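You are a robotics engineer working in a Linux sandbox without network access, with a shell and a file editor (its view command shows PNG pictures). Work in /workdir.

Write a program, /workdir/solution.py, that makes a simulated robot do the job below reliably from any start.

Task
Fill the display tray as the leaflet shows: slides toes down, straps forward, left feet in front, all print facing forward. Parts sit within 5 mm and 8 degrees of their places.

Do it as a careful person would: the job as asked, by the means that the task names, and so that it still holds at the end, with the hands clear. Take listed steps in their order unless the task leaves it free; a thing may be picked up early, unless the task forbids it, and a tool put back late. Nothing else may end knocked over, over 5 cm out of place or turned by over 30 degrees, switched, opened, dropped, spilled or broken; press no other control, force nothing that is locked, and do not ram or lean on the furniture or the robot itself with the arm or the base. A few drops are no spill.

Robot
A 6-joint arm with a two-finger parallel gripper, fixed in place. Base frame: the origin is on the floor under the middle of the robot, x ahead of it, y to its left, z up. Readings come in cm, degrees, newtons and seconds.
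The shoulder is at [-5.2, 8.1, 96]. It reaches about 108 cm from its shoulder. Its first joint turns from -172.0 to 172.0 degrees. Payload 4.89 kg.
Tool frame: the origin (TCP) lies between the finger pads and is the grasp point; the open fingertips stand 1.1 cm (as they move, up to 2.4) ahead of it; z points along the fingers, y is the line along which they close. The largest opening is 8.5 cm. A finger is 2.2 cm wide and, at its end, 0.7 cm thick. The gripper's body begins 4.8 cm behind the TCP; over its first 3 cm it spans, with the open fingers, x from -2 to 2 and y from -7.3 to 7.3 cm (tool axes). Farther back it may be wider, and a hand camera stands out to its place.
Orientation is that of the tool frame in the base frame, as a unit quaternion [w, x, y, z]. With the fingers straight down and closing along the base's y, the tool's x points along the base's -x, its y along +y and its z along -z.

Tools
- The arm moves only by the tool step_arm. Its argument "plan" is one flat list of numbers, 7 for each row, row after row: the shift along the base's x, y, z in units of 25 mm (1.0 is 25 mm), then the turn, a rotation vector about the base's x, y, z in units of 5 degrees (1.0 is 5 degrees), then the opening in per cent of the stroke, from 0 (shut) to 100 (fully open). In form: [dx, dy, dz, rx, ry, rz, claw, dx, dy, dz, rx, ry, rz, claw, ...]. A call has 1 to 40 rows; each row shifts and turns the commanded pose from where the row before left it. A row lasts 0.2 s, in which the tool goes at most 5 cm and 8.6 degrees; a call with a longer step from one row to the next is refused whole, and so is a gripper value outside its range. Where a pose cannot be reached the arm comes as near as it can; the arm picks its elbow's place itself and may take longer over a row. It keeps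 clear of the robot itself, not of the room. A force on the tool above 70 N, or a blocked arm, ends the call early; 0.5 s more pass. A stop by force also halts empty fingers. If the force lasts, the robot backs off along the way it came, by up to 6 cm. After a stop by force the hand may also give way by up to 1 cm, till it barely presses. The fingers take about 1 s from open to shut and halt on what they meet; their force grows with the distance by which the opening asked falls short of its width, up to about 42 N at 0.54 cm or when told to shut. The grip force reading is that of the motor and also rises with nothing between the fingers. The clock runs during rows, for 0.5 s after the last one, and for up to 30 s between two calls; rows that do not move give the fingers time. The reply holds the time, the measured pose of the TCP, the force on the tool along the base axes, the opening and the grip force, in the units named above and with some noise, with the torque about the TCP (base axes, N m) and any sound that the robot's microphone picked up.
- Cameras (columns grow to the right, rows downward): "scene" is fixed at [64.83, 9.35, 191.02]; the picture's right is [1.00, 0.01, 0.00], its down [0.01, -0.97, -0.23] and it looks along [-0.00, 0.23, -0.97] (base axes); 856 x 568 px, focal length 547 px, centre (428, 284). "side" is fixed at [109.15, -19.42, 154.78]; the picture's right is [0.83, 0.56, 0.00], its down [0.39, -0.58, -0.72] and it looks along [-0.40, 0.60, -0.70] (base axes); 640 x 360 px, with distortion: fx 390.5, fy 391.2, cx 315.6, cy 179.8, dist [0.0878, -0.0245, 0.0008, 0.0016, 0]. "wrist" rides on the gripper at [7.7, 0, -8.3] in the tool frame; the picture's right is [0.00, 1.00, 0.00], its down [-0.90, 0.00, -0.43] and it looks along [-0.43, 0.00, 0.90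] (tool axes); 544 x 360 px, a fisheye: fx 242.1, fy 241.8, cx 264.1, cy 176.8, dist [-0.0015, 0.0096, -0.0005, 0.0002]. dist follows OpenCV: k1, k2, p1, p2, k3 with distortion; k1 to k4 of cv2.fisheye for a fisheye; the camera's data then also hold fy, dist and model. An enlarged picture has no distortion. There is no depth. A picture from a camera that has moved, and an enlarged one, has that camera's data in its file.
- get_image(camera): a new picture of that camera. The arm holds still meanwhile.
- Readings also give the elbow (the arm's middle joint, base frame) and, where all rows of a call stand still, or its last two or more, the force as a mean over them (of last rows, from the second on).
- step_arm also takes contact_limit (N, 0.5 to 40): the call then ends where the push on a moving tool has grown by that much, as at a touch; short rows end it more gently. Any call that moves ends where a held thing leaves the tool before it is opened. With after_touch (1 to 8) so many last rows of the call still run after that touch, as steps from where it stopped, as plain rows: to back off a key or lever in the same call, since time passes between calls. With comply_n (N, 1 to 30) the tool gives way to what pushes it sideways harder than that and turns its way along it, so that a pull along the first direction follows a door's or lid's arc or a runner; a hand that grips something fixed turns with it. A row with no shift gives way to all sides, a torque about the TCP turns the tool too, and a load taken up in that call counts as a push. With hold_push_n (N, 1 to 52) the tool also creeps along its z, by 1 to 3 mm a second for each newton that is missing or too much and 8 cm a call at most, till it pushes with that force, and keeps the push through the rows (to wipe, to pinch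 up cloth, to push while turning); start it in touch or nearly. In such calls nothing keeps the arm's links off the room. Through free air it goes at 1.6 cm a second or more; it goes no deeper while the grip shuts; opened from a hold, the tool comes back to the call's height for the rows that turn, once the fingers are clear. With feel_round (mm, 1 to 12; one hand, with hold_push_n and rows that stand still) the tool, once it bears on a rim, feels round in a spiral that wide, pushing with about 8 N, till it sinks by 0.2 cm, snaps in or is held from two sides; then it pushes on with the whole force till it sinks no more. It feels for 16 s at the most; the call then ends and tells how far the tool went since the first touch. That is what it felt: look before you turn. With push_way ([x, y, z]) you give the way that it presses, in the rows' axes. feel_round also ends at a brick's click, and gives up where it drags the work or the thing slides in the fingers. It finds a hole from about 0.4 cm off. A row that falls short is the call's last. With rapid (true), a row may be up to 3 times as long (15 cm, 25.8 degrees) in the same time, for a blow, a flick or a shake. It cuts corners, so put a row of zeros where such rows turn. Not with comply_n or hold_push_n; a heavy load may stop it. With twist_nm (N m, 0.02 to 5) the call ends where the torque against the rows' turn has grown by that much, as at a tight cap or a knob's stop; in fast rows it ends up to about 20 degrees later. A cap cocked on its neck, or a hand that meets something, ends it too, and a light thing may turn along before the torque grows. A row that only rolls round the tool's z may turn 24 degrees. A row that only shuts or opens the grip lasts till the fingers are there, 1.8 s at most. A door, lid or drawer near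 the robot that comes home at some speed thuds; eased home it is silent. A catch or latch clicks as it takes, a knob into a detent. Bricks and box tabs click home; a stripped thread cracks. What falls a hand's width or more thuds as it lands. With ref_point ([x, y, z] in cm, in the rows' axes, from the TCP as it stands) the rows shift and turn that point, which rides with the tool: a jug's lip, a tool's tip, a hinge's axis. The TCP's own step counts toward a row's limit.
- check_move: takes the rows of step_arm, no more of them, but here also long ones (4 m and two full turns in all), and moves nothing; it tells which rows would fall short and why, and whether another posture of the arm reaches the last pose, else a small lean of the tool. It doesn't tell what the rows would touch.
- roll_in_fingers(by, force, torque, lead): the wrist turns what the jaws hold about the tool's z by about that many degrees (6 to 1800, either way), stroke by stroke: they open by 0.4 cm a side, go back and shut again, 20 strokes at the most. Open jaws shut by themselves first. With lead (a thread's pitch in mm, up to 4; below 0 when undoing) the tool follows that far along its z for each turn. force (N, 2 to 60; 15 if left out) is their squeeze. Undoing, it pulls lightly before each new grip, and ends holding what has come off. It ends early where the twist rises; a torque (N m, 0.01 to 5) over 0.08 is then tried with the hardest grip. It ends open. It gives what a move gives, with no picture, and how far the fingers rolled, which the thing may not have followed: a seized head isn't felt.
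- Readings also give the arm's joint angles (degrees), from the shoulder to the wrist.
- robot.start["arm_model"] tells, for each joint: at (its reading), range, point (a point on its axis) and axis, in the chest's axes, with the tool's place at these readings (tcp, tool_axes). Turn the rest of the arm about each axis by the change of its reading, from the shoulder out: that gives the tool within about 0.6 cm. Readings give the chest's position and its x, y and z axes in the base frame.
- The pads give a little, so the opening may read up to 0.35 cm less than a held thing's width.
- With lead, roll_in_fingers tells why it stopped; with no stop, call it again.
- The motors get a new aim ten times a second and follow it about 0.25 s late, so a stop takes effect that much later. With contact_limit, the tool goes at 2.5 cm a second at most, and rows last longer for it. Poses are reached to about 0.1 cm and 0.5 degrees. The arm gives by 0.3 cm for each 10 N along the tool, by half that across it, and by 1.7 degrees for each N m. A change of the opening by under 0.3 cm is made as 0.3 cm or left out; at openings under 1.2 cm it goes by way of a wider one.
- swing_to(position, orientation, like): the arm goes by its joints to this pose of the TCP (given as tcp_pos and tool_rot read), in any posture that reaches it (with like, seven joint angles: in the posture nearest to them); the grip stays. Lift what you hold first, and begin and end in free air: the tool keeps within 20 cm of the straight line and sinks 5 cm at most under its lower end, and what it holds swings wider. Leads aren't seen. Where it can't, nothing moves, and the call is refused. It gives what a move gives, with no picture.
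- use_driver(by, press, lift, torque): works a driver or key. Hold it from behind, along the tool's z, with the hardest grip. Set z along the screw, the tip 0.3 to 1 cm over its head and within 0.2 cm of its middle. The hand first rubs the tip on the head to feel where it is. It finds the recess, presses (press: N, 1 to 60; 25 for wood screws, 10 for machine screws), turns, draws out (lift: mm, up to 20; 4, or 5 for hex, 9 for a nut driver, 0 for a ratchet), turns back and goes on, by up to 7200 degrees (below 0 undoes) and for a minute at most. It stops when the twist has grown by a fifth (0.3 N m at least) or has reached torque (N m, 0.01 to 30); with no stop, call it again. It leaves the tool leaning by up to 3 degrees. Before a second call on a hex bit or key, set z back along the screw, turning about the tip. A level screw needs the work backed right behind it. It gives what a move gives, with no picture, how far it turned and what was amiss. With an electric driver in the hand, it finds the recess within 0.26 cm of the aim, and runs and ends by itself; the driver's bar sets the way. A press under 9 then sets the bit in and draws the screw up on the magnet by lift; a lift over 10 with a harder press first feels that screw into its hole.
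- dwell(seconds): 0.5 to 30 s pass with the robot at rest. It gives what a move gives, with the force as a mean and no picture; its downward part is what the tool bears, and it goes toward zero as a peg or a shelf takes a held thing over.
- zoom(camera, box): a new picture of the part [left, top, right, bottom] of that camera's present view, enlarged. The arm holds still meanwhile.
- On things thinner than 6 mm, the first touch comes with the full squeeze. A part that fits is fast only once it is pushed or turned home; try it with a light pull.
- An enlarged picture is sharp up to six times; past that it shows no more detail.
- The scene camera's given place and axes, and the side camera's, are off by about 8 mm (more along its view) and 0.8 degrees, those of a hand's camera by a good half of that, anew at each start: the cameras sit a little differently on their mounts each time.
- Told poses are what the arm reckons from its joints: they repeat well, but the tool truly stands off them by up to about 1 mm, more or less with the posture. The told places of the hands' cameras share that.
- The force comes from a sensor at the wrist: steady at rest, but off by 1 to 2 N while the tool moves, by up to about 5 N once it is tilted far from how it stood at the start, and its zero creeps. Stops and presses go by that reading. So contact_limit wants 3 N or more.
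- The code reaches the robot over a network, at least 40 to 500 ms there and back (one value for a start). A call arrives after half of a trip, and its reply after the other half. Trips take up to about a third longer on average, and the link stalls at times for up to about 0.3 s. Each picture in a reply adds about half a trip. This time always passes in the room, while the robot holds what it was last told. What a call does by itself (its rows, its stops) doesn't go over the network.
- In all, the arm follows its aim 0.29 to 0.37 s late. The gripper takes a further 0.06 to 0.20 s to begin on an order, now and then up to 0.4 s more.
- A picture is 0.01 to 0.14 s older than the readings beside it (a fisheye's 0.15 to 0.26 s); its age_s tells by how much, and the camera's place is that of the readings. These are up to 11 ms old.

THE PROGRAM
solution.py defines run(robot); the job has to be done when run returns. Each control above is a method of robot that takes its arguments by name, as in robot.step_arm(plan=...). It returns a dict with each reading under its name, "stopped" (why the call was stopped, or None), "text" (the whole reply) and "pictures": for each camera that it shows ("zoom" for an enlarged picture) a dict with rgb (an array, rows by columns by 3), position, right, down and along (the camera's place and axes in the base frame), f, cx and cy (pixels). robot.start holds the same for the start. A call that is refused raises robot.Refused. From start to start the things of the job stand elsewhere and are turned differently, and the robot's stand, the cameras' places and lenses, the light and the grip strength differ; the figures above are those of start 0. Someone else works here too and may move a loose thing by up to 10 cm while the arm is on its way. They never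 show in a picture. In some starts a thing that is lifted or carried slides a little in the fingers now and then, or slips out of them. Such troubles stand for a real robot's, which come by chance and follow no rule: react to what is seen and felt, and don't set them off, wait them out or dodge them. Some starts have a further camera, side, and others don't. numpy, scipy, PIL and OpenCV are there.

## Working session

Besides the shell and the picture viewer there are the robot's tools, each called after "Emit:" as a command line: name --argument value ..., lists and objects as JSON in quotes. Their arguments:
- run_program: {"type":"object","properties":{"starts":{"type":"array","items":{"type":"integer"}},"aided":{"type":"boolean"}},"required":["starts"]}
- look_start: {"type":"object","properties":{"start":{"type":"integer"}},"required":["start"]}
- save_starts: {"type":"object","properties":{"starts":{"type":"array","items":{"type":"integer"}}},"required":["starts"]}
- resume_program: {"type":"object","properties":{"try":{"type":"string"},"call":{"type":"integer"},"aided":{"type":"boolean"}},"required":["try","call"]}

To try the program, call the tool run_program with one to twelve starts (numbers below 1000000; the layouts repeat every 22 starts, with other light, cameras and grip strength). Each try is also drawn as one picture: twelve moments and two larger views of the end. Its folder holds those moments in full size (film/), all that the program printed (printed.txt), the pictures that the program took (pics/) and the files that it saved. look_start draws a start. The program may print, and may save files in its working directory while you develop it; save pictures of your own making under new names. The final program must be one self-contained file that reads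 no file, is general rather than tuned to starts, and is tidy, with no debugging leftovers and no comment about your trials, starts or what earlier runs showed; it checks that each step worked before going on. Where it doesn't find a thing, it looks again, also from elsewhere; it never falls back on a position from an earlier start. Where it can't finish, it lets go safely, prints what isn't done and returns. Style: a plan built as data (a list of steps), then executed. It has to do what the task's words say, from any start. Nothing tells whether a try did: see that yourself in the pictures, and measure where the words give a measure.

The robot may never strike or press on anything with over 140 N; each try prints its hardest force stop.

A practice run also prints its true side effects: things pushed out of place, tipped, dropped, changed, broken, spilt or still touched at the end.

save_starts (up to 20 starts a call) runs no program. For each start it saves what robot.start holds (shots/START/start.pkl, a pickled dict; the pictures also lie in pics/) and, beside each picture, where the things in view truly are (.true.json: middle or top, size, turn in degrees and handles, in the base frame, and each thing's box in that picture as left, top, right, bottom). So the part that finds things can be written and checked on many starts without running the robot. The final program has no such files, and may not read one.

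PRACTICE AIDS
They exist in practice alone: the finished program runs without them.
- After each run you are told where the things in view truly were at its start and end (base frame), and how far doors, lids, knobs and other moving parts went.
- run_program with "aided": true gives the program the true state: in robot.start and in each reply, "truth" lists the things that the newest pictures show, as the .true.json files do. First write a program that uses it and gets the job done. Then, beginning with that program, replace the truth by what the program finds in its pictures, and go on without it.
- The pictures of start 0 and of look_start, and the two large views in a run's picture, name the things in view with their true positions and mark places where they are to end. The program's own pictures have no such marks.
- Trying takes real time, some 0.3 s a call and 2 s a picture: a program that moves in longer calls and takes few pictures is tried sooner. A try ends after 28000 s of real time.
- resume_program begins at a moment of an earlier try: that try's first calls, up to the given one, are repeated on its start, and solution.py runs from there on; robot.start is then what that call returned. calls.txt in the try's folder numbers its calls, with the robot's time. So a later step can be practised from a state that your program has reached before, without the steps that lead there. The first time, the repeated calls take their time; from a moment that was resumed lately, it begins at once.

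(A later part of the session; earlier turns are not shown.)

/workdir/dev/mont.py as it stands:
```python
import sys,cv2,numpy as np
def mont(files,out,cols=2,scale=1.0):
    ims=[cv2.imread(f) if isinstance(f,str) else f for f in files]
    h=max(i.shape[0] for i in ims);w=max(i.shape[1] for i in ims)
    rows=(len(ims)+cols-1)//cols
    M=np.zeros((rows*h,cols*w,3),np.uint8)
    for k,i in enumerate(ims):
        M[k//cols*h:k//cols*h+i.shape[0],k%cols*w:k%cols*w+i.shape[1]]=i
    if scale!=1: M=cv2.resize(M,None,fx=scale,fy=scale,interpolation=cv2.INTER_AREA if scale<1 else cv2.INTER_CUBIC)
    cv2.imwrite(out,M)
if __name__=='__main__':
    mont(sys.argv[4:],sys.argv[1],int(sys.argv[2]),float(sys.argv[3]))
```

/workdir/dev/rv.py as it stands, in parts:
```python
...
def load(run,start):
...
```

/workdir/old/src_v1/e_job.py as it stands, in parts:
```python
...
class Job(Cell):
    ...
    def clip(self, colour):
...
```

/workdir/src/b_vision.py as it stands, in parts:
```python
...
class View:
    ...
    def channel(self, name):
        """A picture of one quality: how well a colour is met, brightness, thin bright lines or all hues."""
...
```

```bash
cd /workdir && grep -n -v "   fit " runs/068_start204/log.txt | awk -F'[][ ]' '{print}' | tail -70 | cut -c1-200; cat dev/wrap.py | head -120; cat dev/rv.py
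```

```text
365:[327 848s]   lower take<advance left -0.01 off [ 0.02  0.04  0.02 -0.01 -0.11  0.16] F [-1.17 -0.36  0.56] w 7.42
366:[328 850s]   grip seize<take 0.0 -> 3.24
367:[330 852s]    held green left-f centre err [ 0.05  0.15 -0.06] tilt err 3
369:[332 860s]    STOP row  touch [-0.9, -0.3, 1.3] w 3.2
370:[332 860s]   lower lay<set_down left 0.24 off [ 0.18  0.05 -0.18  0.08  0.16 -0.41] F [-1.8  -0.66  3.99] w 3.2
371:[333 862s]   grip open_and_leave<lay 7.4 -> 7.49
372:[336 870s]   scan examine<find green [(0.91, [62.8, 44.7], 160)]
376:[336 870s]   choose_hold take<advance heel 0
378:[339 883s]   lower take<advance left -0.01 off [ 0.03  0.04  0.05  0.19 -0.33  0.17] F [-1.7   0.47  0.82] w 6.05
379:[340 885s]   grip seize<take 0.0 -> 2.52
380:[342 887s]    held green left-f centre err [ 0.13  0.3  -0.03] tilt err 0
382:[344 896s]    held green left-f centre err [ 0.1   0.17 -0.03] tilt err 1
387:[349 910s]    STOP row  touch [-1.7, -1.1, 0.2] w 2.52
388:[349 910s]   lower feed<put left 0.39 off [-0.29 -0.   -0.27  0.06 -0.3  -0.29] F [-2.23 -1.23  3.73] w 2.52
389:[350 912s]   grip let_go<put 5.8 -> 5.83
390:[353 918s]    truth long divider [ 54.1  66.3  79.1 -52.    0. ] from [ 53.9  66.   79.1 -51.    0. ]
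391:[353 918s]    truth pink left-foot [ 45.8  72.6  81.9 128.   90. ] from [ 45.5  72.3  81.8 128.   92. ]
392:[353 918s]    truth green right-fo [ 54.3  70.7  81.8 128.   91. ] from [ 54.1  70.5  81.8 129.   91. ]
393:[353 918s]    truth purple right-f [ 62.9  60.   81.9 128.   90. ] from [ 62.6  59.8  81.8 129.   91. ]
398:[355 923s]   sits advance<_ipart green left slide True err [-0.05 -0.27  0.11 -2.58  1.79  1.01] true [-3.3  -3.16  7.8 ] (181, 93)
399:[355 923s] STEP orange left slide
400:[361 934s]   scan candidates<find orange [(0.65, [20.9, 90.0], 120), (0.52, [55.2, 124.6], 54), (0.5, [17.4, 89.6], 84)]
401:[363 938s]   scan examine<find orange [(0.55, [20.3, 92.4], 90)]
404:[365 941s]   scan examine<find orange [(0.34, [55.5, 124.0], 55)]
407:[367 945s]   scan examine<find orange [(0.57, [20.4, 90.3], 115)]
410:[373 958s]   scan candidates<find orange [(0.59, [21.4, 89.4], 126), (0.54, [20.7, 92.4], 78), (0.53, [-1.6, 126.4], 0)]
411:[375 961s]   scan examine<find orange [(0.57, [20.4, 90.2], 115)]
414:[377 963s]   scan examine<find orange [(0.58, [20.4, 90.2], 115)]
417:[379 967s]   scan examine<find orange [(0.59, [-3.8, 122.0], 115)]
420:[379 967s] TROUBLE ('it is not to be found',) find<take
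421:[380 968s]   grip note_loss<recover 8.5 -> 8.53
425:[389 988s]   scan candidates<find orange [(0.64, [21.1, 89.7], 120), (0.56, [55.2, 124.7], 54), (0.52, [17.3, 89.9], 78)]
426:[391 991s]   scan examine<find orange [(0.61, [20.6, 90.1], 115)]
430:[391 991s]   choose_hold take<advance carry 0 room 2.0 to [-38.36 -12.97   0.  ]
432:[394 1000s]   lower take<advance left 0.02 off [ 0.07 -0.   -0.02  0.14 -0.08 -0.27] F [-0.46  0.03 -0.04] w 7.45
433:[395 1003s]   grip seize<take 0.0 -> 3.31
434:[397 1005s]    held orange left- centre err [ 0.04  0.28 -0.08] tilt err 0
436:[399 1014s]    STOP row  touch [0.1, 0.3, 0.4] w 3.28
437:[399 1014s]   lower lay<set_down left 0.12 off [ 0.05  0.04 -0.12  0.12 -0.34 -0.09] F [-0.09 -0.51  1.3 ] w 3.28
438:[400 1016s]   grip open_and_leave<lay 7.4 -> 7.42
439:[403 1024s]   scan examine<find orange [(0.6, [20.2, 89.0], 115)]
442:[407 1029s]   scan candidates<find orange [(0.57, [19.7, 91.4], 84), (0.55, [20.5, 88.4], 120), (0.52, [-1.6, 126.4], 0)]
443:[409 1033s]   scan examine<find orange [(0.64, [20.1, 89.0], 115)]
446:[411 1035s]   scan examine<find orange [(0.62, [20.3, 89.0], 115)]
449:[413 1038s]   scan examine<find orange [(0.59, [-3.8, 122.1], 115)]
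452:[419 1053s]   scan candidates<find orange [(0.58, [20.1, 91.7], 78), (0.58, [20.5, 88.6], 114), (0.53, [55.2, 124.7], 54)]
453:[421 1056s]   scan examine<find orange [(0.59, [20.2, 92.0], 75)]
456:[423 1059s]   scan examine<find orange [(0.59, [20.3, 89.1], 110)]
459:[425 1062s]   scan examine<find orange [(0.36, [55.6, 124.1], 55)]
462:[431 1075s]   scan candidates<find orange [(0.59, [20.9, 87.7], 120), (0.54, [20.0, 91.0], 84), (0.47, [54.9, 123.5], 54)]
463:[433 1078s]   scan examine<find orange [(0.6, [20.4, 88.8], 115)]
466:[435 1081s]   scan examine<find orange [(0.6, [20.4, 88.8], 115)]
469:[435 1081s] TROUBLE ('it is not to be found',) find<take
470:[436 1083s]   grip note_loss<recover 8.5 -> 8.53
504:[483 1215s] TROUBLE ('it is not to be found',) hunt<rescue
505:[484 1226s]   grip note_loss<recover 8.5 -> 8.53
539:[531 1364s] TROUBLE ('it is not to be found',) hunt<rescue
540:[532 1374s]   grip note_loss<recover 8.5 -> 8.53
573:[579 1509s] TROUBLE ('it is not to be found',) hunt<rescue
574:[580 1518s]   grip note_loss<recover 8.5 -> 8.53
607:[627 1653s] TROUBLE ('it is not to be found',) hunt<rescue
608:[628 1661s]   grip note_loss<recover 8.5 -> 8.53
642:[675 1799s] TROUBLE ('it is not to be found',) hunt<rescue
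643:[676 1810s]   grip note_loss<recover 8.5 -> 8.53
677:[723 1943s] TROUBLE ('it is not to be found',) hunt<rescue
678:[724 1954s]   grip note_loss<recover 8.5 -> 8.53
712:[771 2086s] TROUBLE ('it is not to be found',) hunt<rescue
713:[772 2095s]   grip note_loss<give_up 8.5 -> 8.53
714:[773 2097s] FINAL +0.0+0.1/90 -0.1+0.1/90 +0.2-0.1/93 -0.1+0.1/91 -41.6-9.8/0 -0.2+0.1/92 +0.1+0.2/90 +0.1+0.3/90
715:[773 2097s] END cpu 317 rss 275


# ---- development logging
import pickle as _pk, sys as _sys, time as _tm, traceback as _tb
np.set_printoptions(suppress=True,linewidth=220,precision=2)
_LOG=open('log.txt','w'); _ST=dict(n=0,views=[],truth={},job=None,clock=0,fits=[],rel=None,sits=[])
def _p(*a): print(f"[{_ST['n']} {_ST['clock']:.0f}s]",*a,file=_LOG,flush=True)
def _d(a,b): d=inv(b)@a; return np.r_[at(d),rotation_vector(d)].round(2)
def _who(k=2):
    f=_sys._getframe(k); out=[]
    while f and len(out)<2:
        if f.f_code.co_name not in ('g','fit','scan','<genexpr>','<listcomp>','_tinit','<lambda>','_vinit'): out.append(f.f_code.co_name)
        f=f.f_back
    return '<'.join(out)
def _truth(T):
    j=_ST['job']; H=j and j.held
    for t in T or []:
        v=np.r_[t['centre'],t['yaw'],t['tilt']]; nm=t['name']
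        if H and norm(v[:3]-apply(H.pose,H.bounds.mean((0,1))))<2.5 and ((H.colour or 'divider') in nm):
            if _ST['rel'] is None or _ST['rel'][0] is not H: _ST['rel']=(H,None)
            rel=np.r_[apply(inv(j.arm.pose),v[:3]),v[4]-np.degrees(np.arccos(np.clip(H.pose[2,2],-1,1)))]
            if _ST['rel'][1] is not None and (norm(rel[:3]-_ST['rel'][1][:3])>.22): _p('   SLIP',H.name,_ST['rel'][1],rel)
            _ST['rel']=(H,rel); _p('   held',nm[:12],'centre err',apply(inv(H.pose),v[:3])-(H.bounds.max((0,1))+H.bounds.min((0,1)))/2,'tilt err',round(rel[3]))
            _ST['truth'].pop(nm,None); continue
        if 'short' in nm: continue
        o=_ST['truth'].get(nm)
        ch=o is not None and (norm(v[:3]-o[:3])>.25 or abs(v[3:]-o[3:]).max()>2)
        if ch: _p('   MOVED' if norm(v[:3]-o[:3])>1.5 else '   truth',nm[:14],v,'from',o)
        if o is None or ch: _ST['truth'][nm]=v
    if not H: _ST['rel']=None
class _Robot:
    def __init__(s,r): s._r=r; s.start=r.start; s.Refused=r.Refused
    def __getattr__(s,n):
        def f(**k):
            r=getattr(s._r,n)(**k); _ST['n']+=1; _ST['clock']=r.get('clock',_ST['clock'])
            if r.get('stopped'): _p('   STOP',r['stopped'][11:15],'touch' if 'changed by as' in r['stopped'] else r['stopped'][15:80],r.get('wrist_force'),'w',r['width'])
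            if n=='step_arm' and not r.get('stopped') and ('short' in r['text'] or 'reach' in r['text']): _p('   SHORT',r['text'][:400].replace('\n',' '))
            if 'leant' in r['text']: _p('   LEANT',[l for l in r['text'].split('\n') if 'leant' in l])
            if n=='zoom': _ST['tr']=r.get('truth'); _truth(r.get('truth'))
            return r
        return f
_vi=View.__init__
def _vinit(s,picture,camera,tool=None,gap=None):
    _vi(s,picture,camera,tool,gap); s.k=len(_ST['views'])
    _ST['views'].append(dict(n=_ST['n'],pic={k:v for k,v in picture.items() if k!='rgb'},tool=tool,gap=gap,truth=_ST.get('tr'),who=_who(3),tray=None if _ST['job'] is None else _ST['job'].tray.pose))
View.__init__=_vinit
_fit=fit
def fit(views,cues,pose,spread,*a,**k):
    r=_fit(views,cues,pose,spread,*a,**k); _p('  fit',_who(),[v.k for v in views],_d(r[0],pose),round(r[1],2))
    _ST['fits'].append(dict(who=_who(),n=_ST['n'],part=_ST.get('part'),share=r[1],views=[v.k for v in views],start=pose,pose=r[0],held=k.get('held',False),marks=[cues(at(inv(inv(v.pose)@(v.tool@r[0] if k.get('held') else r[0])))) for v in views])); return r
_scan=scan
def scan(*a,**k):
    r=_scan(*a,**k); _p('  scan',_who(),a[1][0][0],[(round(s,2),at(p)[:2].round(1).tolist(),round(yaw_of(p))) for s,p in r]); return r
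def _trace(cls,name,show):
    f=getattr(cls,name)
    def g(s,*a,**k):
        r=f(s,*a,**k); t=show(s,a,r)
        if t!='': _p(' ',name,_who(),t)
        return r
    g.__name__=name; setattr(cls,name,g)
_trace(Cell,'lower',lambda s,a,r:f'left {r:.2f} off {_d(s.arm.pose,a[-1])} F {s.arm.force} w {s.arm.width}')
_trace(Arm,'grip',lambda s,a,r:f'{a[0]:.1f} -> {r}')
_trace(Slide,'choose_hold',lambda s,a,r:f'heel {HEEL_HOLDS.index(r[0])}' if r[1] is None else f'carry {CARRY_HOLDS.index(r[0])} room {s.room(r[0],s.pose):.1f} to {_d(r[1],s.cell.tray.pose)[[0,1,5]]}')
def _sat(s,a,r):
    T=[t for t in _ST.get('tr') or [] if norm(np.array(t['centre'])-apply(s.pose,(s.bounds.max((0,1))+s.bounds.min((0,1)))/2))<1.5 and (s.colour or 'divider') in t['name']]
    c=apply(inv(s.cell.tray.pose),np.array(T[0]['centre'])) if T else None
    return f"{s.name} {r} err {_d(s.pose,s.target)} true {c} {T and (round(T[0]['yaw']-yaw_of(s.cell.tray.pose)),T[0]['tilt'])}"
_trace(Part,'sits',_sat)
_ji=Job.__init__
def _jinit(s,robot): _ji(s,robot); _ST['job']=s
Job.__init__=_jinit
_ti=Trouble.__init__
def _tinit(s,*a): _ti(s,*a); _p('TROUBLE',a,_who())
Trouble.__init__=_tinit
def _save():
    j=_ST['job']; ix=lambda b: None if b is None else -1 if b is j.arm else j.things.index(b)
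    _pk.dump(dict(things=[(ix(t.base),t.local) for t in j.things],flags=[{k:getattr(t,k) for k in ('astray','done','home','ready') if hasattr(t,k)} for t in j.things],cam=(j.wrist.error,j.wrist.gain),overview=[v.k for v in j.overview],gap=j.arm.gap),open(f'state_{_ST["n"]:04d}.pkl','wb'))
_ip=Part.advance
def _ipart(part):
    if _ST.get('part')!=part.name: _p('STEP',part.name); _ST['part']=part.name
    _save(); return _ip(part)
Part.advance=_ipart
def _terr(s):
    c=apply(s.pose,s.middle); key=s.name.replace(' slide','-foot').replace(' clip',' size').split()[-2:]
    T=[t for v in _ST['views'][-4:] for t in v['truth'] or [] if all(k in t['name'] for k in key)]
    t=min(T,key=lambda t:norm(t['centre']-c)) if T else None
    return f"at {apply(inv(s.tray.pose),c).round(1)} tilt {np.degrees(np.arccos(np.clip(s.pose[2,2],-1,1))):.0f} true {t and t['tilt']} err {t and apply(inv(s.pose),t['centre'])-s.middle}"
_trace(Part,'hunt',lambda s,a,r:_terr(s))
_trace(Part,'best_hold',lambda s,a,r:f"cost {r[0].cost:.2f} gap {r[0].gap:.1f} tip {at(r[0].pose@shift(z=2.4)).round(1)} way {r[0].pose[:3,2].round(2)} world {r[1][:3,2].round(2)} room {s.cell.room(r[1],r[0].gap,s):.1f}")
_trace(Part,'seize_seated',lambda s,a,r:'mend'); _trace(Slide,'push_back',lambda s,a,r:'mend')
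_trace(Part,'rest',lambda s,a,r:f"{apply(inv(s.tray.pose),at(r)).round(1)} z {r[:3,2].round(2)}")
_trace(Arm,'load',lambda s,a,r:f'{r:.2f} w {s.width}')
_trace(Card,'held_side',lambda s,a,r:r)
_trace(Card,'sight_standing',lambda s,a,r:f'{r:.2f} true {[apply(inv(a[0]),np.array(t["centre"]))[:2].round(2) for t in _ST["tr"] or [] if "divider" in t["name"] and norm(t["centre"][:2]-at(a[0])[:2])<4]}')
_trace(Part,'judge',lambda s,a,r:f"{s.name} {s.done} {_d(r[0],s.target)} {r[1]:.2f}" if 'review' in _who(3) else '')
_run=run
def run(robot):
    t0=_tm.process_time()
    try: _run(_Robot(robot))
    except Exception: _p(_tb.format_exc()); print(_tb.format_exc()[-160:])
    _T=_ST.get('tr') or []
    _P=[tpose for t in _T if 'tray' in t['name'] for tpose in [shift(*t['centre'][:2],TABLE)@turn(Z,t['yaw'])]]
    if _P:
        _E=[(t['name'].replace('-foot toddler slide','')[:12],*(apply(inv(_P[0]),t['centre'])[:2]-(COLUMNS[t['name'].split()[0]],2.46 if 'right' in t['name'] else -3.11)).round(2).tolist(),t['tilt']) for t in _T if 'slide' in t['name']]
        _p('FINAL',' '.join(f'{x:+.1f}{y:+.1f}/{k}' for n,x,y,k in _E))
    _p('END cpu',round(_tm.process_time()-t0),'rss',__import__('resource').getrusage(0).ru_maxrss//1000); j=_ST['job']
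    _pk.dump(dict(views=_ST['views'],fits=_ST['fits'],cam=(j.wrist.error,j.wrist.gain,j.overhead.error,j.overhead.gain),things=[(getattr(t,'name',None),t.pose) for t in j.things]),open('dev.pkl','wb'))
# usage: rv.py RUN START cols scale crop k k k ...   (views, with the overlays of the last fit using them)
exec(open('/workdir/dev/lib.py').read())
import pickle
from mont import mont
def load(run,start):
    d=f'/workdir/runs/{int(run):03d}_start{start}'
    D=pickle.load(open(d+'/dev.pkl','rb')); fs=sorted(glob.glob(d+'/pics/*_zoom.png'),key=lambda f:int(f.split('/')[-1].split('_')[0]))
    fs=fs[len(fs)-len(D['views']):]
    cam=Camera(*D['cam'][:2]); sc=Camera(*D['cam'][2:])
    def view(k):
        m=D['views'][k]; pic=dict(m['pic'],rgb=cv2.imread(fs[k])[...,::-1])
        v=View(pic,sc) if m['tool'] is None else View(pic,cam,m['tool'],m['gap']); v.m=m; return v
    return D,view
if __name__=='__main__':
    run,start,cols,sc,crop=sys.argv[1:6]; D,view=load(run,start); ims=[]
    for a in sys.argv[6:]:
        plain=a.endswith('p'); k=int(a.rstrip('p')); v=view(k); items=[]; last={}
        for f in D['fits']:
            if k in f['views']: last[f['who']]=f
        for f in ([] if plain else last.values()):
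            items.append((lambda eye,f=f:f['marks'][f['views'].index(k)],v.tool@f['pose'] if f['held'] else f['pose']))
        im=show(v,items,float(sc),int(crop) if items else None); cv2.putText(im,f"{k} n{v.m['n']}",(5,20),0,0.6,(0,255,255),2); ims.append(im)
    mont(ims,'/workdir/v/a.png',int(cols))
```

View /workdir/runs/068_start204/film.png

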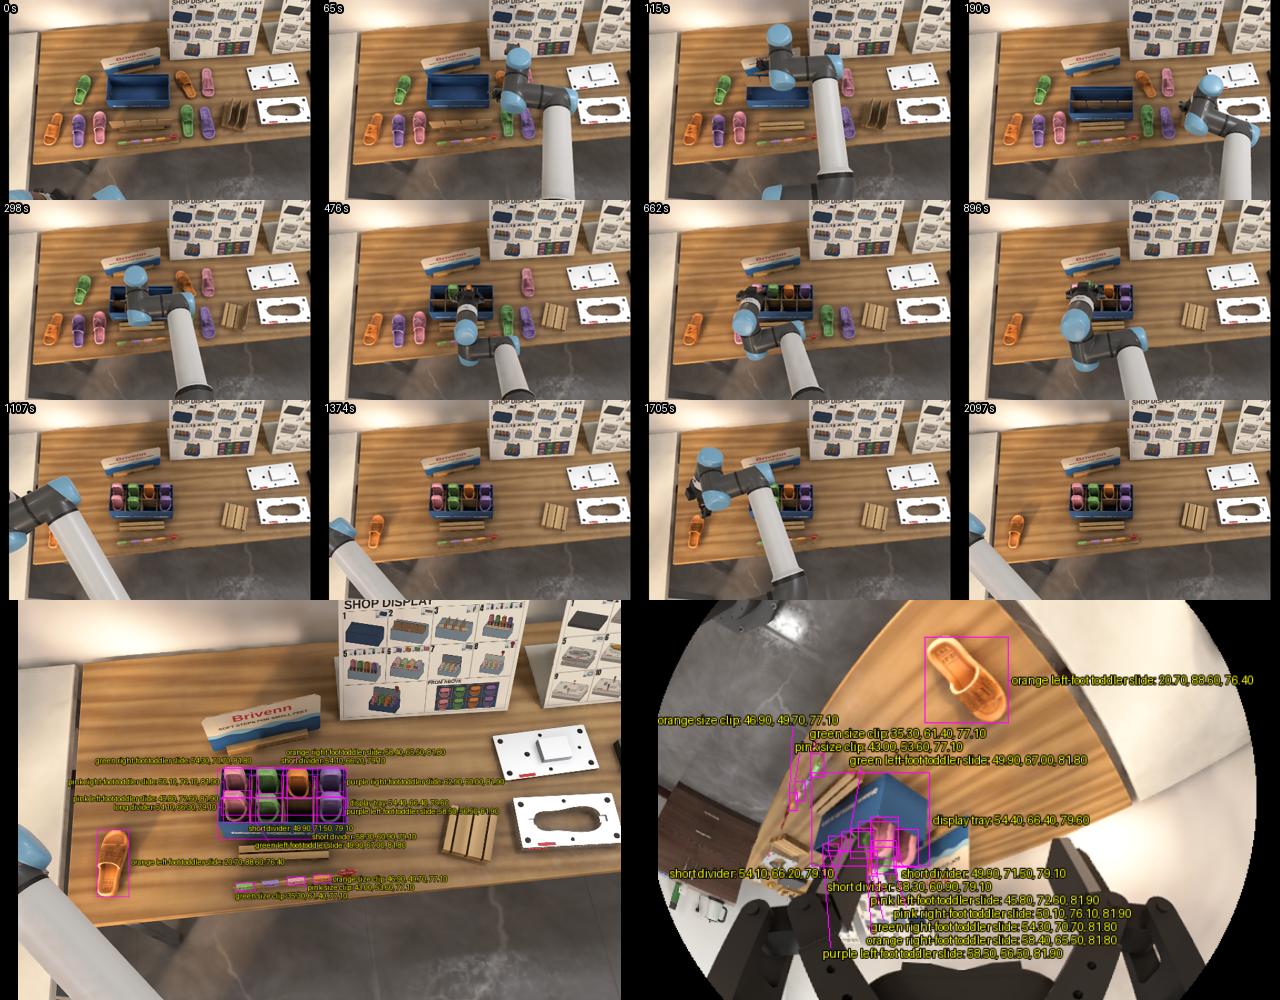

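```bash
cd /workdir && cat src/b_vision.py; cat dev/jb.py; cat dev/lib.py
```

```text
# --------------------------------------------------------------------------------------- vision

# Limits of sqrt(red) - sqrt(green) and of sqrt(blue) - sqrt(green), with the wood as white balance.
COLOURS = {
    "blue": [(-9, -0.4, 0.6, 9)], "pink": [(1.3, 4.0, -0.6, 1.05)], "green": [(-9, -0.2, -9, -1.1)],
    "orange": [(2.15, 4.4, -9, -1.8), (0.6, 4.4, -9, -2.85)], "purple": [(0.25, 2.1, 1.05, 9)],
    "red": [(3.7, 12, -2.3, 1.0)], "wood": [(0.65, 2.35, -2.9, -0.95)], "grey": [(-0.45, 0.95, -1.2, 0.45)],
}
WOOD_TINT = np.array([0.27, 0.0, -0.40])         # log of red, green and blue over green


@dataclass
class Camera:
    """What is learnt about a camera: the error of its mount, and its white balance."""
    error: np.ndarray = field(default_factory=lambda: np.zeros(6))
    gain: np.ndarray = field(default_factory=lambda: np.ones(3, np.float32))

    def balance(self, views):
        pixels = np.log(np.vstack([view.rgb[::3, ::3].reshape(-1, 3) for view in views]) + 4)
        tint = pixels - pixels[:, [1]]
        wood = tint[np.all(abs(tint - WOOD_TINT) < (0.2, 1, 0.22), axis=1)]
        if len(wood) > 500:
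            self.gain = np.exp(WOOD_TINT - np.median(wood, axis=0)).astype(np.float32)


class View:
    """An undistorted picture with its camera's pose. A picture from the hand also has the tool's."""

    def __init__(self, picture, camera, tool=None, gap=None):
        self.rgb = cv2.GaussianBlur(picture["rgb"].astype(np.float32), (0, 0), 0.7)
        self.focal, self.centre = picture["f"], np.array([picture["cx"], picture["cy"]]) - 0.5
        axes = Rotation.from_matrix(np.array([picture[k] for k in ("right", "down", "along")]).T).as_matrix()
        self.told = frame(picture["position"] if tool is None else apply(tool, CAMERA), axes)
        self.camera, self.tool, self._channels = camera, tool, {}
        self.free = np.ones(self.rgb.shape[:2], np.uint8)
        if tool is not None:
            self._mask_hand(gap)

    @property
    def pose(self):
        return self.told @ nudge(self.camera.error)

    def pixels(self, local):
        """Where points, given in the camera's frame, lie in the picture."""
        return self.focal * local[..., :2] / np.maximum(local[..., 2:], 0.5) + self.centre

    def _mask_hand(self, gap):
        tip, pad = fingertip(gap), gap / 2
        finger = [corners((-1.1, pad, tip - 3.8), (1.1, pad + 0.9, tip)),
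                  np.vstack([corners((-1.4, pad + 0.2, tip - 3.2), (1.4, pad + 1.7, tip - 3.2)),
                             corners((-2, min(pad, 1), -6), (2, 6.6, -6))])]
        for part in finger + [part * (1, -1, 1) for part in finger] + [corners((-3, -4.5, -8), (3, 4.5, -4.4))]:
            shape = self.pixels(apply(inv(self.pose) @ self.tool, part))
            cv2.fillConvexPoly(self.free, cv2.convexHull(np.round(shape).astype(np.int32)), 0)

    def channel(self, name):
        """A picture of one quality: how well a colour is met, brightness, thin bright lines or all hues."""
        if name not in self._channels:
            root = np.sqrt(self.rgb * self.camera.gain)
            red, green, blue = np.moveaxis(root, 2, 0)
            if name in COLOURS:
                a, b = red - green, blue - green
                inside = [np.min([a - a0, a1 - a, b - b0, b1 - b], axis=0) for a0, a1, b0, b1 in COLOURS[name]]
                image = np.clip(0.5 + np.max(inside, axis=0) / 0.7, 0, 1)
            elif name == "bright":
                image = root.mean(2) / 1.5
            elif name == "rim":
                image = np.maximum(blue - 0.7 * red, 1.5) / 1.2
            elif name == "line":
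                size = 2 * int(0.5 * self.focal / (at(self.pose)[2] - TABLE - 8)) + 3
                hill = cv2.morphologyEx(self.channel("bright"), cv2.MORPH_TOPHAT, np.ones((size, size)))
                image = np.tanh(2.5 * hill) * self.channel("wood")
            elif name == "plain":
                lines = self.line_distances.min(0)
                image = self.channel("wood") * np.clip(lines / 6, 0, 1)
            else:
                image = np.dstack([root.mean(2) / 1.5, (red - green) / 1.5, (blue - green) / 1.5])
            self._channels[name] = np.ascontiguousarray(image, np.float32)
        return self._channels[name]

    @cached_property
    def line_distances(self):
        """For each of eight directions, the pixels' distance from the nearest straight edge that runs that way."""
        bright, _, blue = np.moveaxis(self.channel("hues"), 2, 0)
        finder = cv2.createLineSegmentDetector(cv2.LSD_REFINE_NONE, 0.7, 0.6, 1.1)
        found = [finder.detect(np.clip(image, 0, 255).astype(np.uint8))[0] for image in (24 * bright, 150 + 50 * blue)]
        sheets = np.ones((8, *bright.shape), np.uint8)
        for start, end in (line.reshape(2, 2) for lines in found if lines is not None for line in lines):
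            if norm(end - start) > 12:
                for k in (-0.5, 0.5):
                    cv2.line(sheets[round(bearing(end - start) / 22.5 + k) % 8], *np.int32(np.round([start, end])), 0)
        return np.array([cv2.distanceTransform(sheet, cv2.DIST_L2, 3) for sheet in sheets])

    def flattened(self, image, plane, half, step):
        """The image laid onto a plane, as a square map round the plane's origin, with rows along y."""
        local = inv(self.pose) @ plane @ shift(-half * step, -half * step)
        lens = np.array([[self.focal, 0, self.centre[0]], [0, self.focal, self.centre[1]], [0, 0, 1]])
        mapping = lens @ np.c_[local[:3, :2] * step, at(local)]
        size = 2 * half + 1
        flat = cv2.warpPerspective(image, mapping, (size, size), flags=cv2.INTER_LINEAR | cv2.WARP_INVERSE_MAP)
        return flat * (np.add.outer(np.arange(size) * mapping[2, 1], np.arange(size) * mapping[2, 0]) > -mapping[2, 2])


def plan_view(views, name, plane, half, step):
    """The mean of the views' channel on a plane, and how many of them show each spot."""
    total = sum(view.flattened(view.channel(name) * view.free, plane, half, step) for view in views)
    count = sum(view.flattened(view.free.astype(np.float32), plane, half, step) for view in views)
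    return total / np.maximum(count, 1), count


def scan(views, pattern, centre, radius, yaws, step, count=1):
    """The best (score, pose) on the table for a pattern of level patches.

    A patch is (channel, height, x0, x1, y0, y1, weight), and adds its weighted mean to the score.
    """
    inner = int(radius / step)
    half = inner + int(max(np.hypot(max(map(abs, p[2:4])), max(map(abs, p[4:6]))) for p in pattern) / step) + 2
    maps = {key: plan_view(views, key[0], shift(centre[0], centre[1], TABLE + key[1]), half, step)[0]
            for key in {patch[:2] for patch in pattern}}
    found = []
    for yaw in yaws:
        spin = cv2.getRotationMatrix2D((half, half), float(yaw), 1)
        sums = {key: cv2.integral(cv2.warpAffine(image, spin, image.shape), sdepth=cv2.CV_32F)
                for key, image in maps.items()}
        score = np.zeros((2 * inner + 1,) * 2, np.float32)
        for patch in pattern:
            x0, x1, y0, y1 = (half - inner + round(v / step) + k for v, k in zip(patch[2:6], (0, 1, 0, 1)))
            a, b, c, d = (sums[patch[:2]][y:y + len(score), x:x + len(score)] for y in (y0, y1) for x in (x0, x1))
            score += (d - b - c + a) * (patch[6] / ((x1 - x0) * (y1 - y0)))
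        for _ in range(count):
            _, best, _, spot = cv2.minMaxLoc(score)
            offset = (np.array(spot) - inner) * step
            found.append((best, shift(centre[0], centre[1], TABLE) @ turn(Z, yaw) @ shift(*offset)))
            cv2.circle(score, spot, int(3 / step), -9, -1)
    kept = []
    for best, pose in sorted(found, key=lambda item: -item[0]):
        if all(norm(at(pose) - at(other)) > 3 for _, other in kept):
            kept.append((best, pose))
    return kept[:count]


def edge(start, end, out, step=0.4):
    """Marks along a straight edge: rows of a point, the edge's way and the way out of the thing."""
    start, end = np.array(start, float), np.array(end, float)
    count = max(2, round(norm(end - start) / step))
    points = start + (np.arange(count)[:, None] + 0.5) / count * (end - start)
    return np.c_[points, np.tile(np.r_[unit(end - start), out], (count, 1))]


def strip(start, end, across, width=0.3, step=0.4):
    """Marks along both sides of a narrow face."""
    return np.vstack([edge(start + side * across * width / 2, end + side * across * width / 2, side * across, step)
                      for side in (-1, 1)])


def outline(parts, eye, step=0.3):
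    """Marks along the outline of a union of convex parts, as seen from eye."""
    ahead = unit(np.vstack(parts).mean(0) - eye)
    first = unit(np.cross(ahead, np.eye(3)[np.argmin(abs(ahead))]))
    axes = np.c_[first, np.cross(ahead, first), ahead]

    def flat(points):
        local = (points - eye) @ axes
        return local[:, :2] / np.maximum(local[:, 2:], 0.5)

    rings = [part[cv2.convexHull(flat(part).astype(np.float32), returnPoints=False)[:, 0]] for part in parts]
    marks = []
    for ring in rings:
        sides = np.roll(ring, -1, 0) - ring
        ends = np.cumsum(norm(np.cross(sides, unit(ring - eye)), axis=1))
        starts, along = np.r_[0, ends[:-1]], np.arange(step / 2, ends[-1], step)
        k = np.searchsorted(ends, along)
        points = ring[k] + sides[k] * ((along - starts[k]) / (ends[k] - starts[k]))[:, None]
        out = unit(np.cross(sides[k], points - eye))
        probes, clear = flat(points + 0.05 * out), np.ones(len(k), bool)
        for other in rings:
            shape = flat(other)
            way, offset = np.roll(shape, -1, 0) - shape, probes[:, None] - shape
            clear &= np.any(way[:, 0] * offset[..., 1] - way[:, 1] * offset[..., 0] < 0, axis=1)
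        marks.append(np.c_[points, unit(sides[k]), out][clear])
    return np.vstack(marks)


def free_share(eye, points, boxes):
    """How far along the way from eye to each point the first box is met; 1 where none is."""
    share = np.ones(len(points))
    for pose, low, high in boxes:
        start, end = apply(inv(pose), eye), apply(inv(pose), points)
        times = (np.array([low, high])[:, None] - start) / (end - start + 1e-9)
        enter, leave = np.maximum(times.min(0).max(1), 0), times.max(0).min(1)
        share = np.where(enter < leave, np.minimum(share, enter), share)
    return share


def unhidden(cues, boxes):
    """The cues without the marks that lie behind boxes, which are given in the same frame."""
    return lambda eye: [(name, marks[free_share(eye, marks[:, :3], boxes) == 1]) for name, marks in cues(eye)]


def find_edges(view, name, local, marks, reach):
    """Look across each mark for a drop of the channel (for "hues": any change) within reach.

    Returns, for the marks in sight, their points, the edges' pixels, the normals, the pixels per cm
    and whether an edge was found.
    """
    points = apply(local, marks[:, :3])
    spot = view.pixels(points)
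    way = unit(view.pixels(points + 0.02 * marks[:, 3:6] @ local[:3, :3].T) - spot)
    normal = way[:, ::-1] * (-1, 1)
    outer = view.pixels(points + 0.02 * marks[:, 6:9] @ local[:3, :3].T) - spot
    normal *= np.where(np.sum(outer * normal, axis=1, keepdims=True) < 0, -1, 1)
    shown = (points[:, 2] > 3) & (map_coordinates(view.free, spot[:, ::-1].T, order=0) > 0)
    points, spot, way, normal = points[shown], spot[shown], way[shown], normal[shown]
    scale = view.focal / points[:, 2]
    if not len(points):
        return marks[shown, :3], spot, normal, scale, scale > 0
    ticks = np.arange(-12, 13)
    pitch = np.maximum(reach * scale, 2.5) / 9
    lines = (spot[:, None] + (pitch[:, None] * ticks)[..., None] * normal[:, None]).astype(np.float32)
    profile = sum(cv2.remap(view.channel(name), lines + np.float32(k * way[:, None]), None, cv2.INTER_LINEAR,
                            borderMode=cv2.BORDER_REPLICATE) for k in (-2, -1, 0, 1, 2)) / 5
    drop = profile[:, :-4] - profile[:, 4:]
    drop = norm(drop, axis=2) if drop.ndim == 3 else drop
    peak = (drop[:, 1:-1] >= drop[:, :-2]) & (drop[:, 1:-1] > drop[:, 2:])
    k = np.argmax(np.sqrt(np.maximum(drop[:, 1:-1], 0)) * peak * np.exp(-0.5 * (ticks[3:-3] / 8) ** 2), axis=1)
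    before, top, after = (drop[np.arange(len(k)), k + j] for j in range(3))
    offset = ticks[3:-3][k] + np.clip(0.5 * (before - after) / np.minimum(before - 2 * top + after, -1e-6), -1, 1)
    found = peak[np.arange(len(k)), k] & (top > 0.1)
    return marks[shown, :3], spot + (offset * pitch)[:, None] * normal, normal, scale, found


def adjust(views, cues, placing, spread, reaches):
    """Vary numbers, from 0 and within their spread, till a model's edges lie on those in the views.

    placing(numbers, view) gives the model's pose in the camera's frame, and cues(eye) its pairs of
    channel and marks. Returns the numbers, and the share of the marks that then lie on an edge.
    """
    spread = np.array(spread, float)
    numbers, loose = np.zeros(len(spread)), np.flatnonzero(spread)
    for reach in reaches:
        groups = []
        for view in views:
            local = placing(numbers, view)
            rows = [find_edges(view, name, local, marks, reach) for name, marks in cues(at(inv(local)))]
            groups.append([np.concatenate(column) for column in zip(*rows)])
        scale, found = (np.concatenate([group[k] for group in groups]) for k in (3, 4))

        def misses(values):
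            return np.concatenate([np.sum((view.pixels(apply(placing(values, view), points)) - edges) * normal, axis=1)
                                   for view, (points, edges, normal, _, _) in zip(views, groups)])

        miss = misses(numbers)
        slope = np.array([(misses(numbers + 1e-3 * np.eye(len(spread))[k]) - miss) / 1e-3 for k in loose]).T
        width, change = np.maximum(0.45 * reach * scale, 1.0), np.zeros(len(loose))
        for _ in range(4):
            weight = found / (1 + ((miss + slope @ change) / width) ** 2) ** 2 / (2 * width) ** 2
            stiffness = slope.T @ (slope * weight[:, None]) + np.diag(spread[loose] ** -2)
            change = -np.linalg.solve(stiffness, slope.T @ (weight * miss) + numbers[loose] / spread[loose] ** 2)
        numbers[loose] += change
    close = found & (abs(miss + slope @ change) < np.maximum(0.08 * scale, 1.0))
    return numbers, close.sum() / max(len(close), 30)


def fit(views, cues, pose, spread, reaches=(0.8, 0.5, 0.3, 0.2, 0.12, 0.12), held=False):
    """Refine the pose of a thing, in the room or (held) in the tool's frame. Also gives the share that fits."""
    start = {view: inv(view.pose) @ (view.tool @ pose if held else pose) for view in views}
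    numbers, share = adjust(views, cues, lambda values, view: start[view] @ nudge(values), spread, reaches)
    return pose @ nudge(numbers), share


def share_of(result):
    return result[1]


@dataclass
class Appearance:
    """What a thing looks like, however it lies.

    A patch is a channel and the points that have it. A coloured thing has patches on it and, as others,
    patches beside it. A card has patches on its front, others on its back, and marks along its edges.
    """
    patches: list
    others: list
    marks: np.ndarray = None


class Hunt:
    """Finds a thing that may lie in any pose, by scoring random poses and varying the best ones further."""

    # poses kept, rounds, cm and degrees of change, pixels by which edges may be off
    STAGES = ((2500, 10, 2.0, 16, 11), (800, 25, 1.2, 10, 7), (250, 50, 0.7, 6, 4), (80, 80, 0.35, 3, 2.5))

    def __init__(self, appearance, views, boxes, decoys):
        """Nothing is sought behind the boxes, nor in line with the decoys, which are boxes too."""
        self.appearance, self.views, self.depths = appearance, views, []
        self.body = np.vstack([points for _, points in appearance.patches])
        self.random = np.random.default_rng(0)
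        for view in views:
            rows, columns = view.free.shape
            rays = (grid(range(1, rows, 3), range(1, columns, 3))[:, ::-1] - view.centre) / view.focal
            eye, far = at(view.pose), apply(view.pose, 100 * np.c_[rays, np.ones(len(rays))])
            depth = 100 * free_share(eye, far, boxes) * (free_share(eye, far, decoys) == 1)
            depth = cv2.resize(depth.reshape((rows + 1) // 3, -1), (columns, rows), interpolation=cv2.INTER_NEAREST)
            self.depths.append(np.pad((depth * view.free)[1:-1, 1:-1], 1))

    def evidence(self, view, depth, poses, slack):
        """How much one view speaks for each pose. Hidden points add nothing."""
        local, thing = (inv(view.pose) @ poses).astype(np.float32), self.appearance

        def project(points):
            points = points.astype(np.float32) @ local[:, :3, :3].transpose(0, 2, 1) + local[:, None, :3, 3]
            spot = view.pixels(points)
            column, row = np.moveaxis(np.clip(spot + 0.5, 0, np.array(depth.shape[::-1]) - 1).astype(int), 2, 0)
            return spot, (row, column), points[..., 2] < depth[row, column] + 0.7

        def area(patches, usual):
            return np.hstack([(view.channel(name)[index] - usual) * shown
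                              for name, points in patches for _, index, shown in [project(points)]]).mean(1)

        if thing.marks is None:
            return area(thing.patches, 0.4) - 0.6 * area(thing.others, 0)
        facing = np.sum(local[:, :3, 1] * unit(local[:, :3, 3]), axis=1)
        face = np.where(facing > 0, area(thing.patches, 0.9), area(thing.others, 0.9))
        spot, (row, column), shown = project(thing.marks[:, :3])
        way = project(thing.marks[:, :3] + thing.marks[:, 3:6])[0] - spot
        sheet = np.round(bearing(np.moveaxis(way, 2, 0)) / 22.5).astype(int) % 8
        near = 1 / (1 + (view.line_distances[sheet, row, column] / slack) ** 2)
        edges = np.mean((near - 0.3) * shown * np.minimum(norm(way, axis=2) / 5, 1), axis=1)
        return edges + face * np.minimum(2 * abs(facing), 0.8)

    def score(self, poses, slack=2.5):
        return np.mean([self.evidence(*pair, poses, slack) for pair in zip(self.views, self.depths)], axis=0)

    def varied(self, poses, reach, angle):
        """Each pose shifted and turned about its middle at random, and kept over the table."""
        change = self.random.normal(size=(len(poses), 6)) * self.random.uniform(0.1, 1, (len(poses), 6))
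        poses, middle = poses.copy(), self.body.mean(0)
        places = poses[:, :3, :3] @ middle + poses[:, :3, 3] + reach * change[:, :3]
        poses[:, :3, :3] = poses[:, :3, :3] @ Rotation.from_rotvec(angle * change[:, 3:], degrees=True).as_matrix()
        poses[:, :3, 3] = places - poses[:, :3, :3] @ middle
        poses[:, 2, 3] = np.maximum(poses[:, 2, 3], TABLE - (poses[:, 2, :3] @ self.body.T).min(1))
        return poses

    def best(self, seeds, count):
        """The best poses that differ from each other, starting near the seeds and far round them."""
        seeds = np.array(seeds)[np.arange(15000) % len(seeds)]
        poses = np.vstack([self.varied(seeds, *spread) for spread in ((2, 15), (6, 60), (10, 150), (16, 150))])
        scores = np.hstack([self.score(batch, 12) for batch in np.split(poses, 20)])
        for keep, rounds, reach, angle, slack in self.STAGES:
            poses = poses[np.argsort(-scores)[:keep]]
            scores = self.score(poses, slack)
            for _ in range(rounds):
                variants = self.varied(poses, reach, angle)
                gains = self.score(variants, slack) - scores
                poses[gains > 0], scores = variants[gains > 0], scores + np.maximum(gains, 0)
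        found = []
        for pose in poses[np.argsort(-scores)]:
            if all(abs(apply(pose, self.body) - apply(other, self.body)).max() > 2 for other in found):
                found.append(pose)
        return found[:count]
exec(open('/workdir/dev/rv.py').read().split("if __name__")[0])
class FakeRobot:
    start=dict(tool_rot=[0,0,1,0],tcp_pos=[19,41,108],width=8.5,wrist_force=[0,0,0],stopped=None)
def job_at(run,st,n=None):
    d=f'/workdir/runs/{run:03d}_start{st}'
    f=f'{d}/state_{n:04d}.pkl' if n else sorted(glob.glob(d+'/state_*'))[0]
    S=pickle.load(open(f,'rb')); j=Job(FakeRobot()); D,view=load(run,st)
    for t,(b,l),fl in zip(j.things,S['things'],S['flags']): t.base=None if b is None else j.arm if b==-1 else j.things[b]; t.local=l; t.__dict__.update(fl)
    j.overview=[view(k) for k in S['overview']]; j.D,j.view=D,view
    return j
import sys,glob
sys.path.insert(0,'/workdir/dev')
exec(''.join(open(f).read() for f in sorted(glob.glob('/workdir/src/[a-z]_*.py'))))
from ds import *
import json,time
def truth(s): return json.load(open(f'/workdir/shots/{s}/pics/000_scene.true.json'))['things']
def tpose(t,z=None): c=t['centre']; return shift(c[0],c[1],74 if z is None else c[2]+z)@turn(Z,t['yaw'])
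def th(T,n): return [t for t in T if n in t['name']]
def diff(a,b): d=inv(b)@a; return np.r_[at(d),rotation_vector(d)].round(2)
def views(s,err=None):
    D=data(s); cam=Camera(); sc=Camera(); V={}
    for d in D: V.setdefault(d['tag'],[]).append(View(d['pic'],sc) if d['tag']=='scene' else View(d['pic'],cam,d['tool'],8.5))
    cam.balance(V['tray']); sc.balance(V['scene'])
    try: cam.error=np.load(f'/workdir/dev/he_{s}.npy') if err is None else err
    except FileNotFoundError: pass
    return V
def show(view,items,sc=1,crop=None,flip=True,gain=1):
    im=cv2.resize(np.clip(view.rgb[...,::-1]*gain*(.6+.4*view.free[...,None]),0,255).astype(np.uint8),None,fx=sc,fy=sc,interpolation=cv2.INTER_CUBIC); allp=[]
    for cues,pose in items:
        loc=inv(view.pose)@pose
        for k,(n,m) in enumerate(cues(at(inv(loc)))):
            for u,v in (view.pixels(apply(loc,m[:,:3]))+.5)*sc-.5:
                if abs(u)<5000 and abs(v)<5000: cv2.circle(im,(int(u*16),int(v*16)),9,[(0,255,255),(255,255,0),(0,0,255)][k%3],-1,cv2.LINE_AA,4); allp.append((u,v))
    if crop:
        c=np.clip(np.median(allp,0),crop//2,np.array(im.shape[1::-1])-crop//2).astype(int); im=im[c[1]-crop//2:c[1]+crop//2,c[0]-crop//2:c[0]+crop//2]
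    return np.ascontiguousarray(im[::-1,::-1]) if flip and view.tool is not None else im
```

```bash
cd /workdir && cat > dev/t_or.py <<'E'
exec(open('/workdir/dev/rv.py').read().split("if __name__")[0])
D,view=load(68,204); print(D['cam'])
ks=[k for k,m in enumerate(D['views']) if m['n'] in (357,359,361,363,367,391,403,409,433) ]; print([(k,D['views'][k]['n'],D['views'][k]['who']) for k in ks])
ims=[]
for k in ks[2:]:
    v=view(k); root=np.sqrt(v.rgb*v.camera.gain); a=root[...,0]-root[...,1]; b=root[...,2]-root[...,1]
    g=lambda x:cv2.cvtColor(np.clip(x*255,0,255).astype(np.uint8),cv2.COLOR_GRAY2BGR)
    ims+= [cv2.resize(x,(300,300)) for x in (np.clip(v.rgb[...,::-1],0,255).astype(np.uint8),g(v.channel('orange')),g(a/5),g(-b/5))]
mont(ims,'/workdir/v/a.png',4)
E
python3 dev/t_or.py
```

```text
(array([-0.264,  0.428, -0.048,  0.418, -0.244,  0.136]), array([0.974, 1.   , 0.98 ], dtype=float32), array([0., 0., 0., 0., 0., 0.]), array([0.985, 1.   , 0.976], dtype=float32))
[(107, 357, 'look<look'), (108, 359, 'look<look'), (109, 361, 'look<look'), (110, 363, 'look<look_down'), (112, 367, 'look<look_down'), (123, 391, 'look<look_down'), (126, 403, 'look<look_down'), (129, 409, 'look<look_down'), (141, 433, 'look<look_down')]
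```

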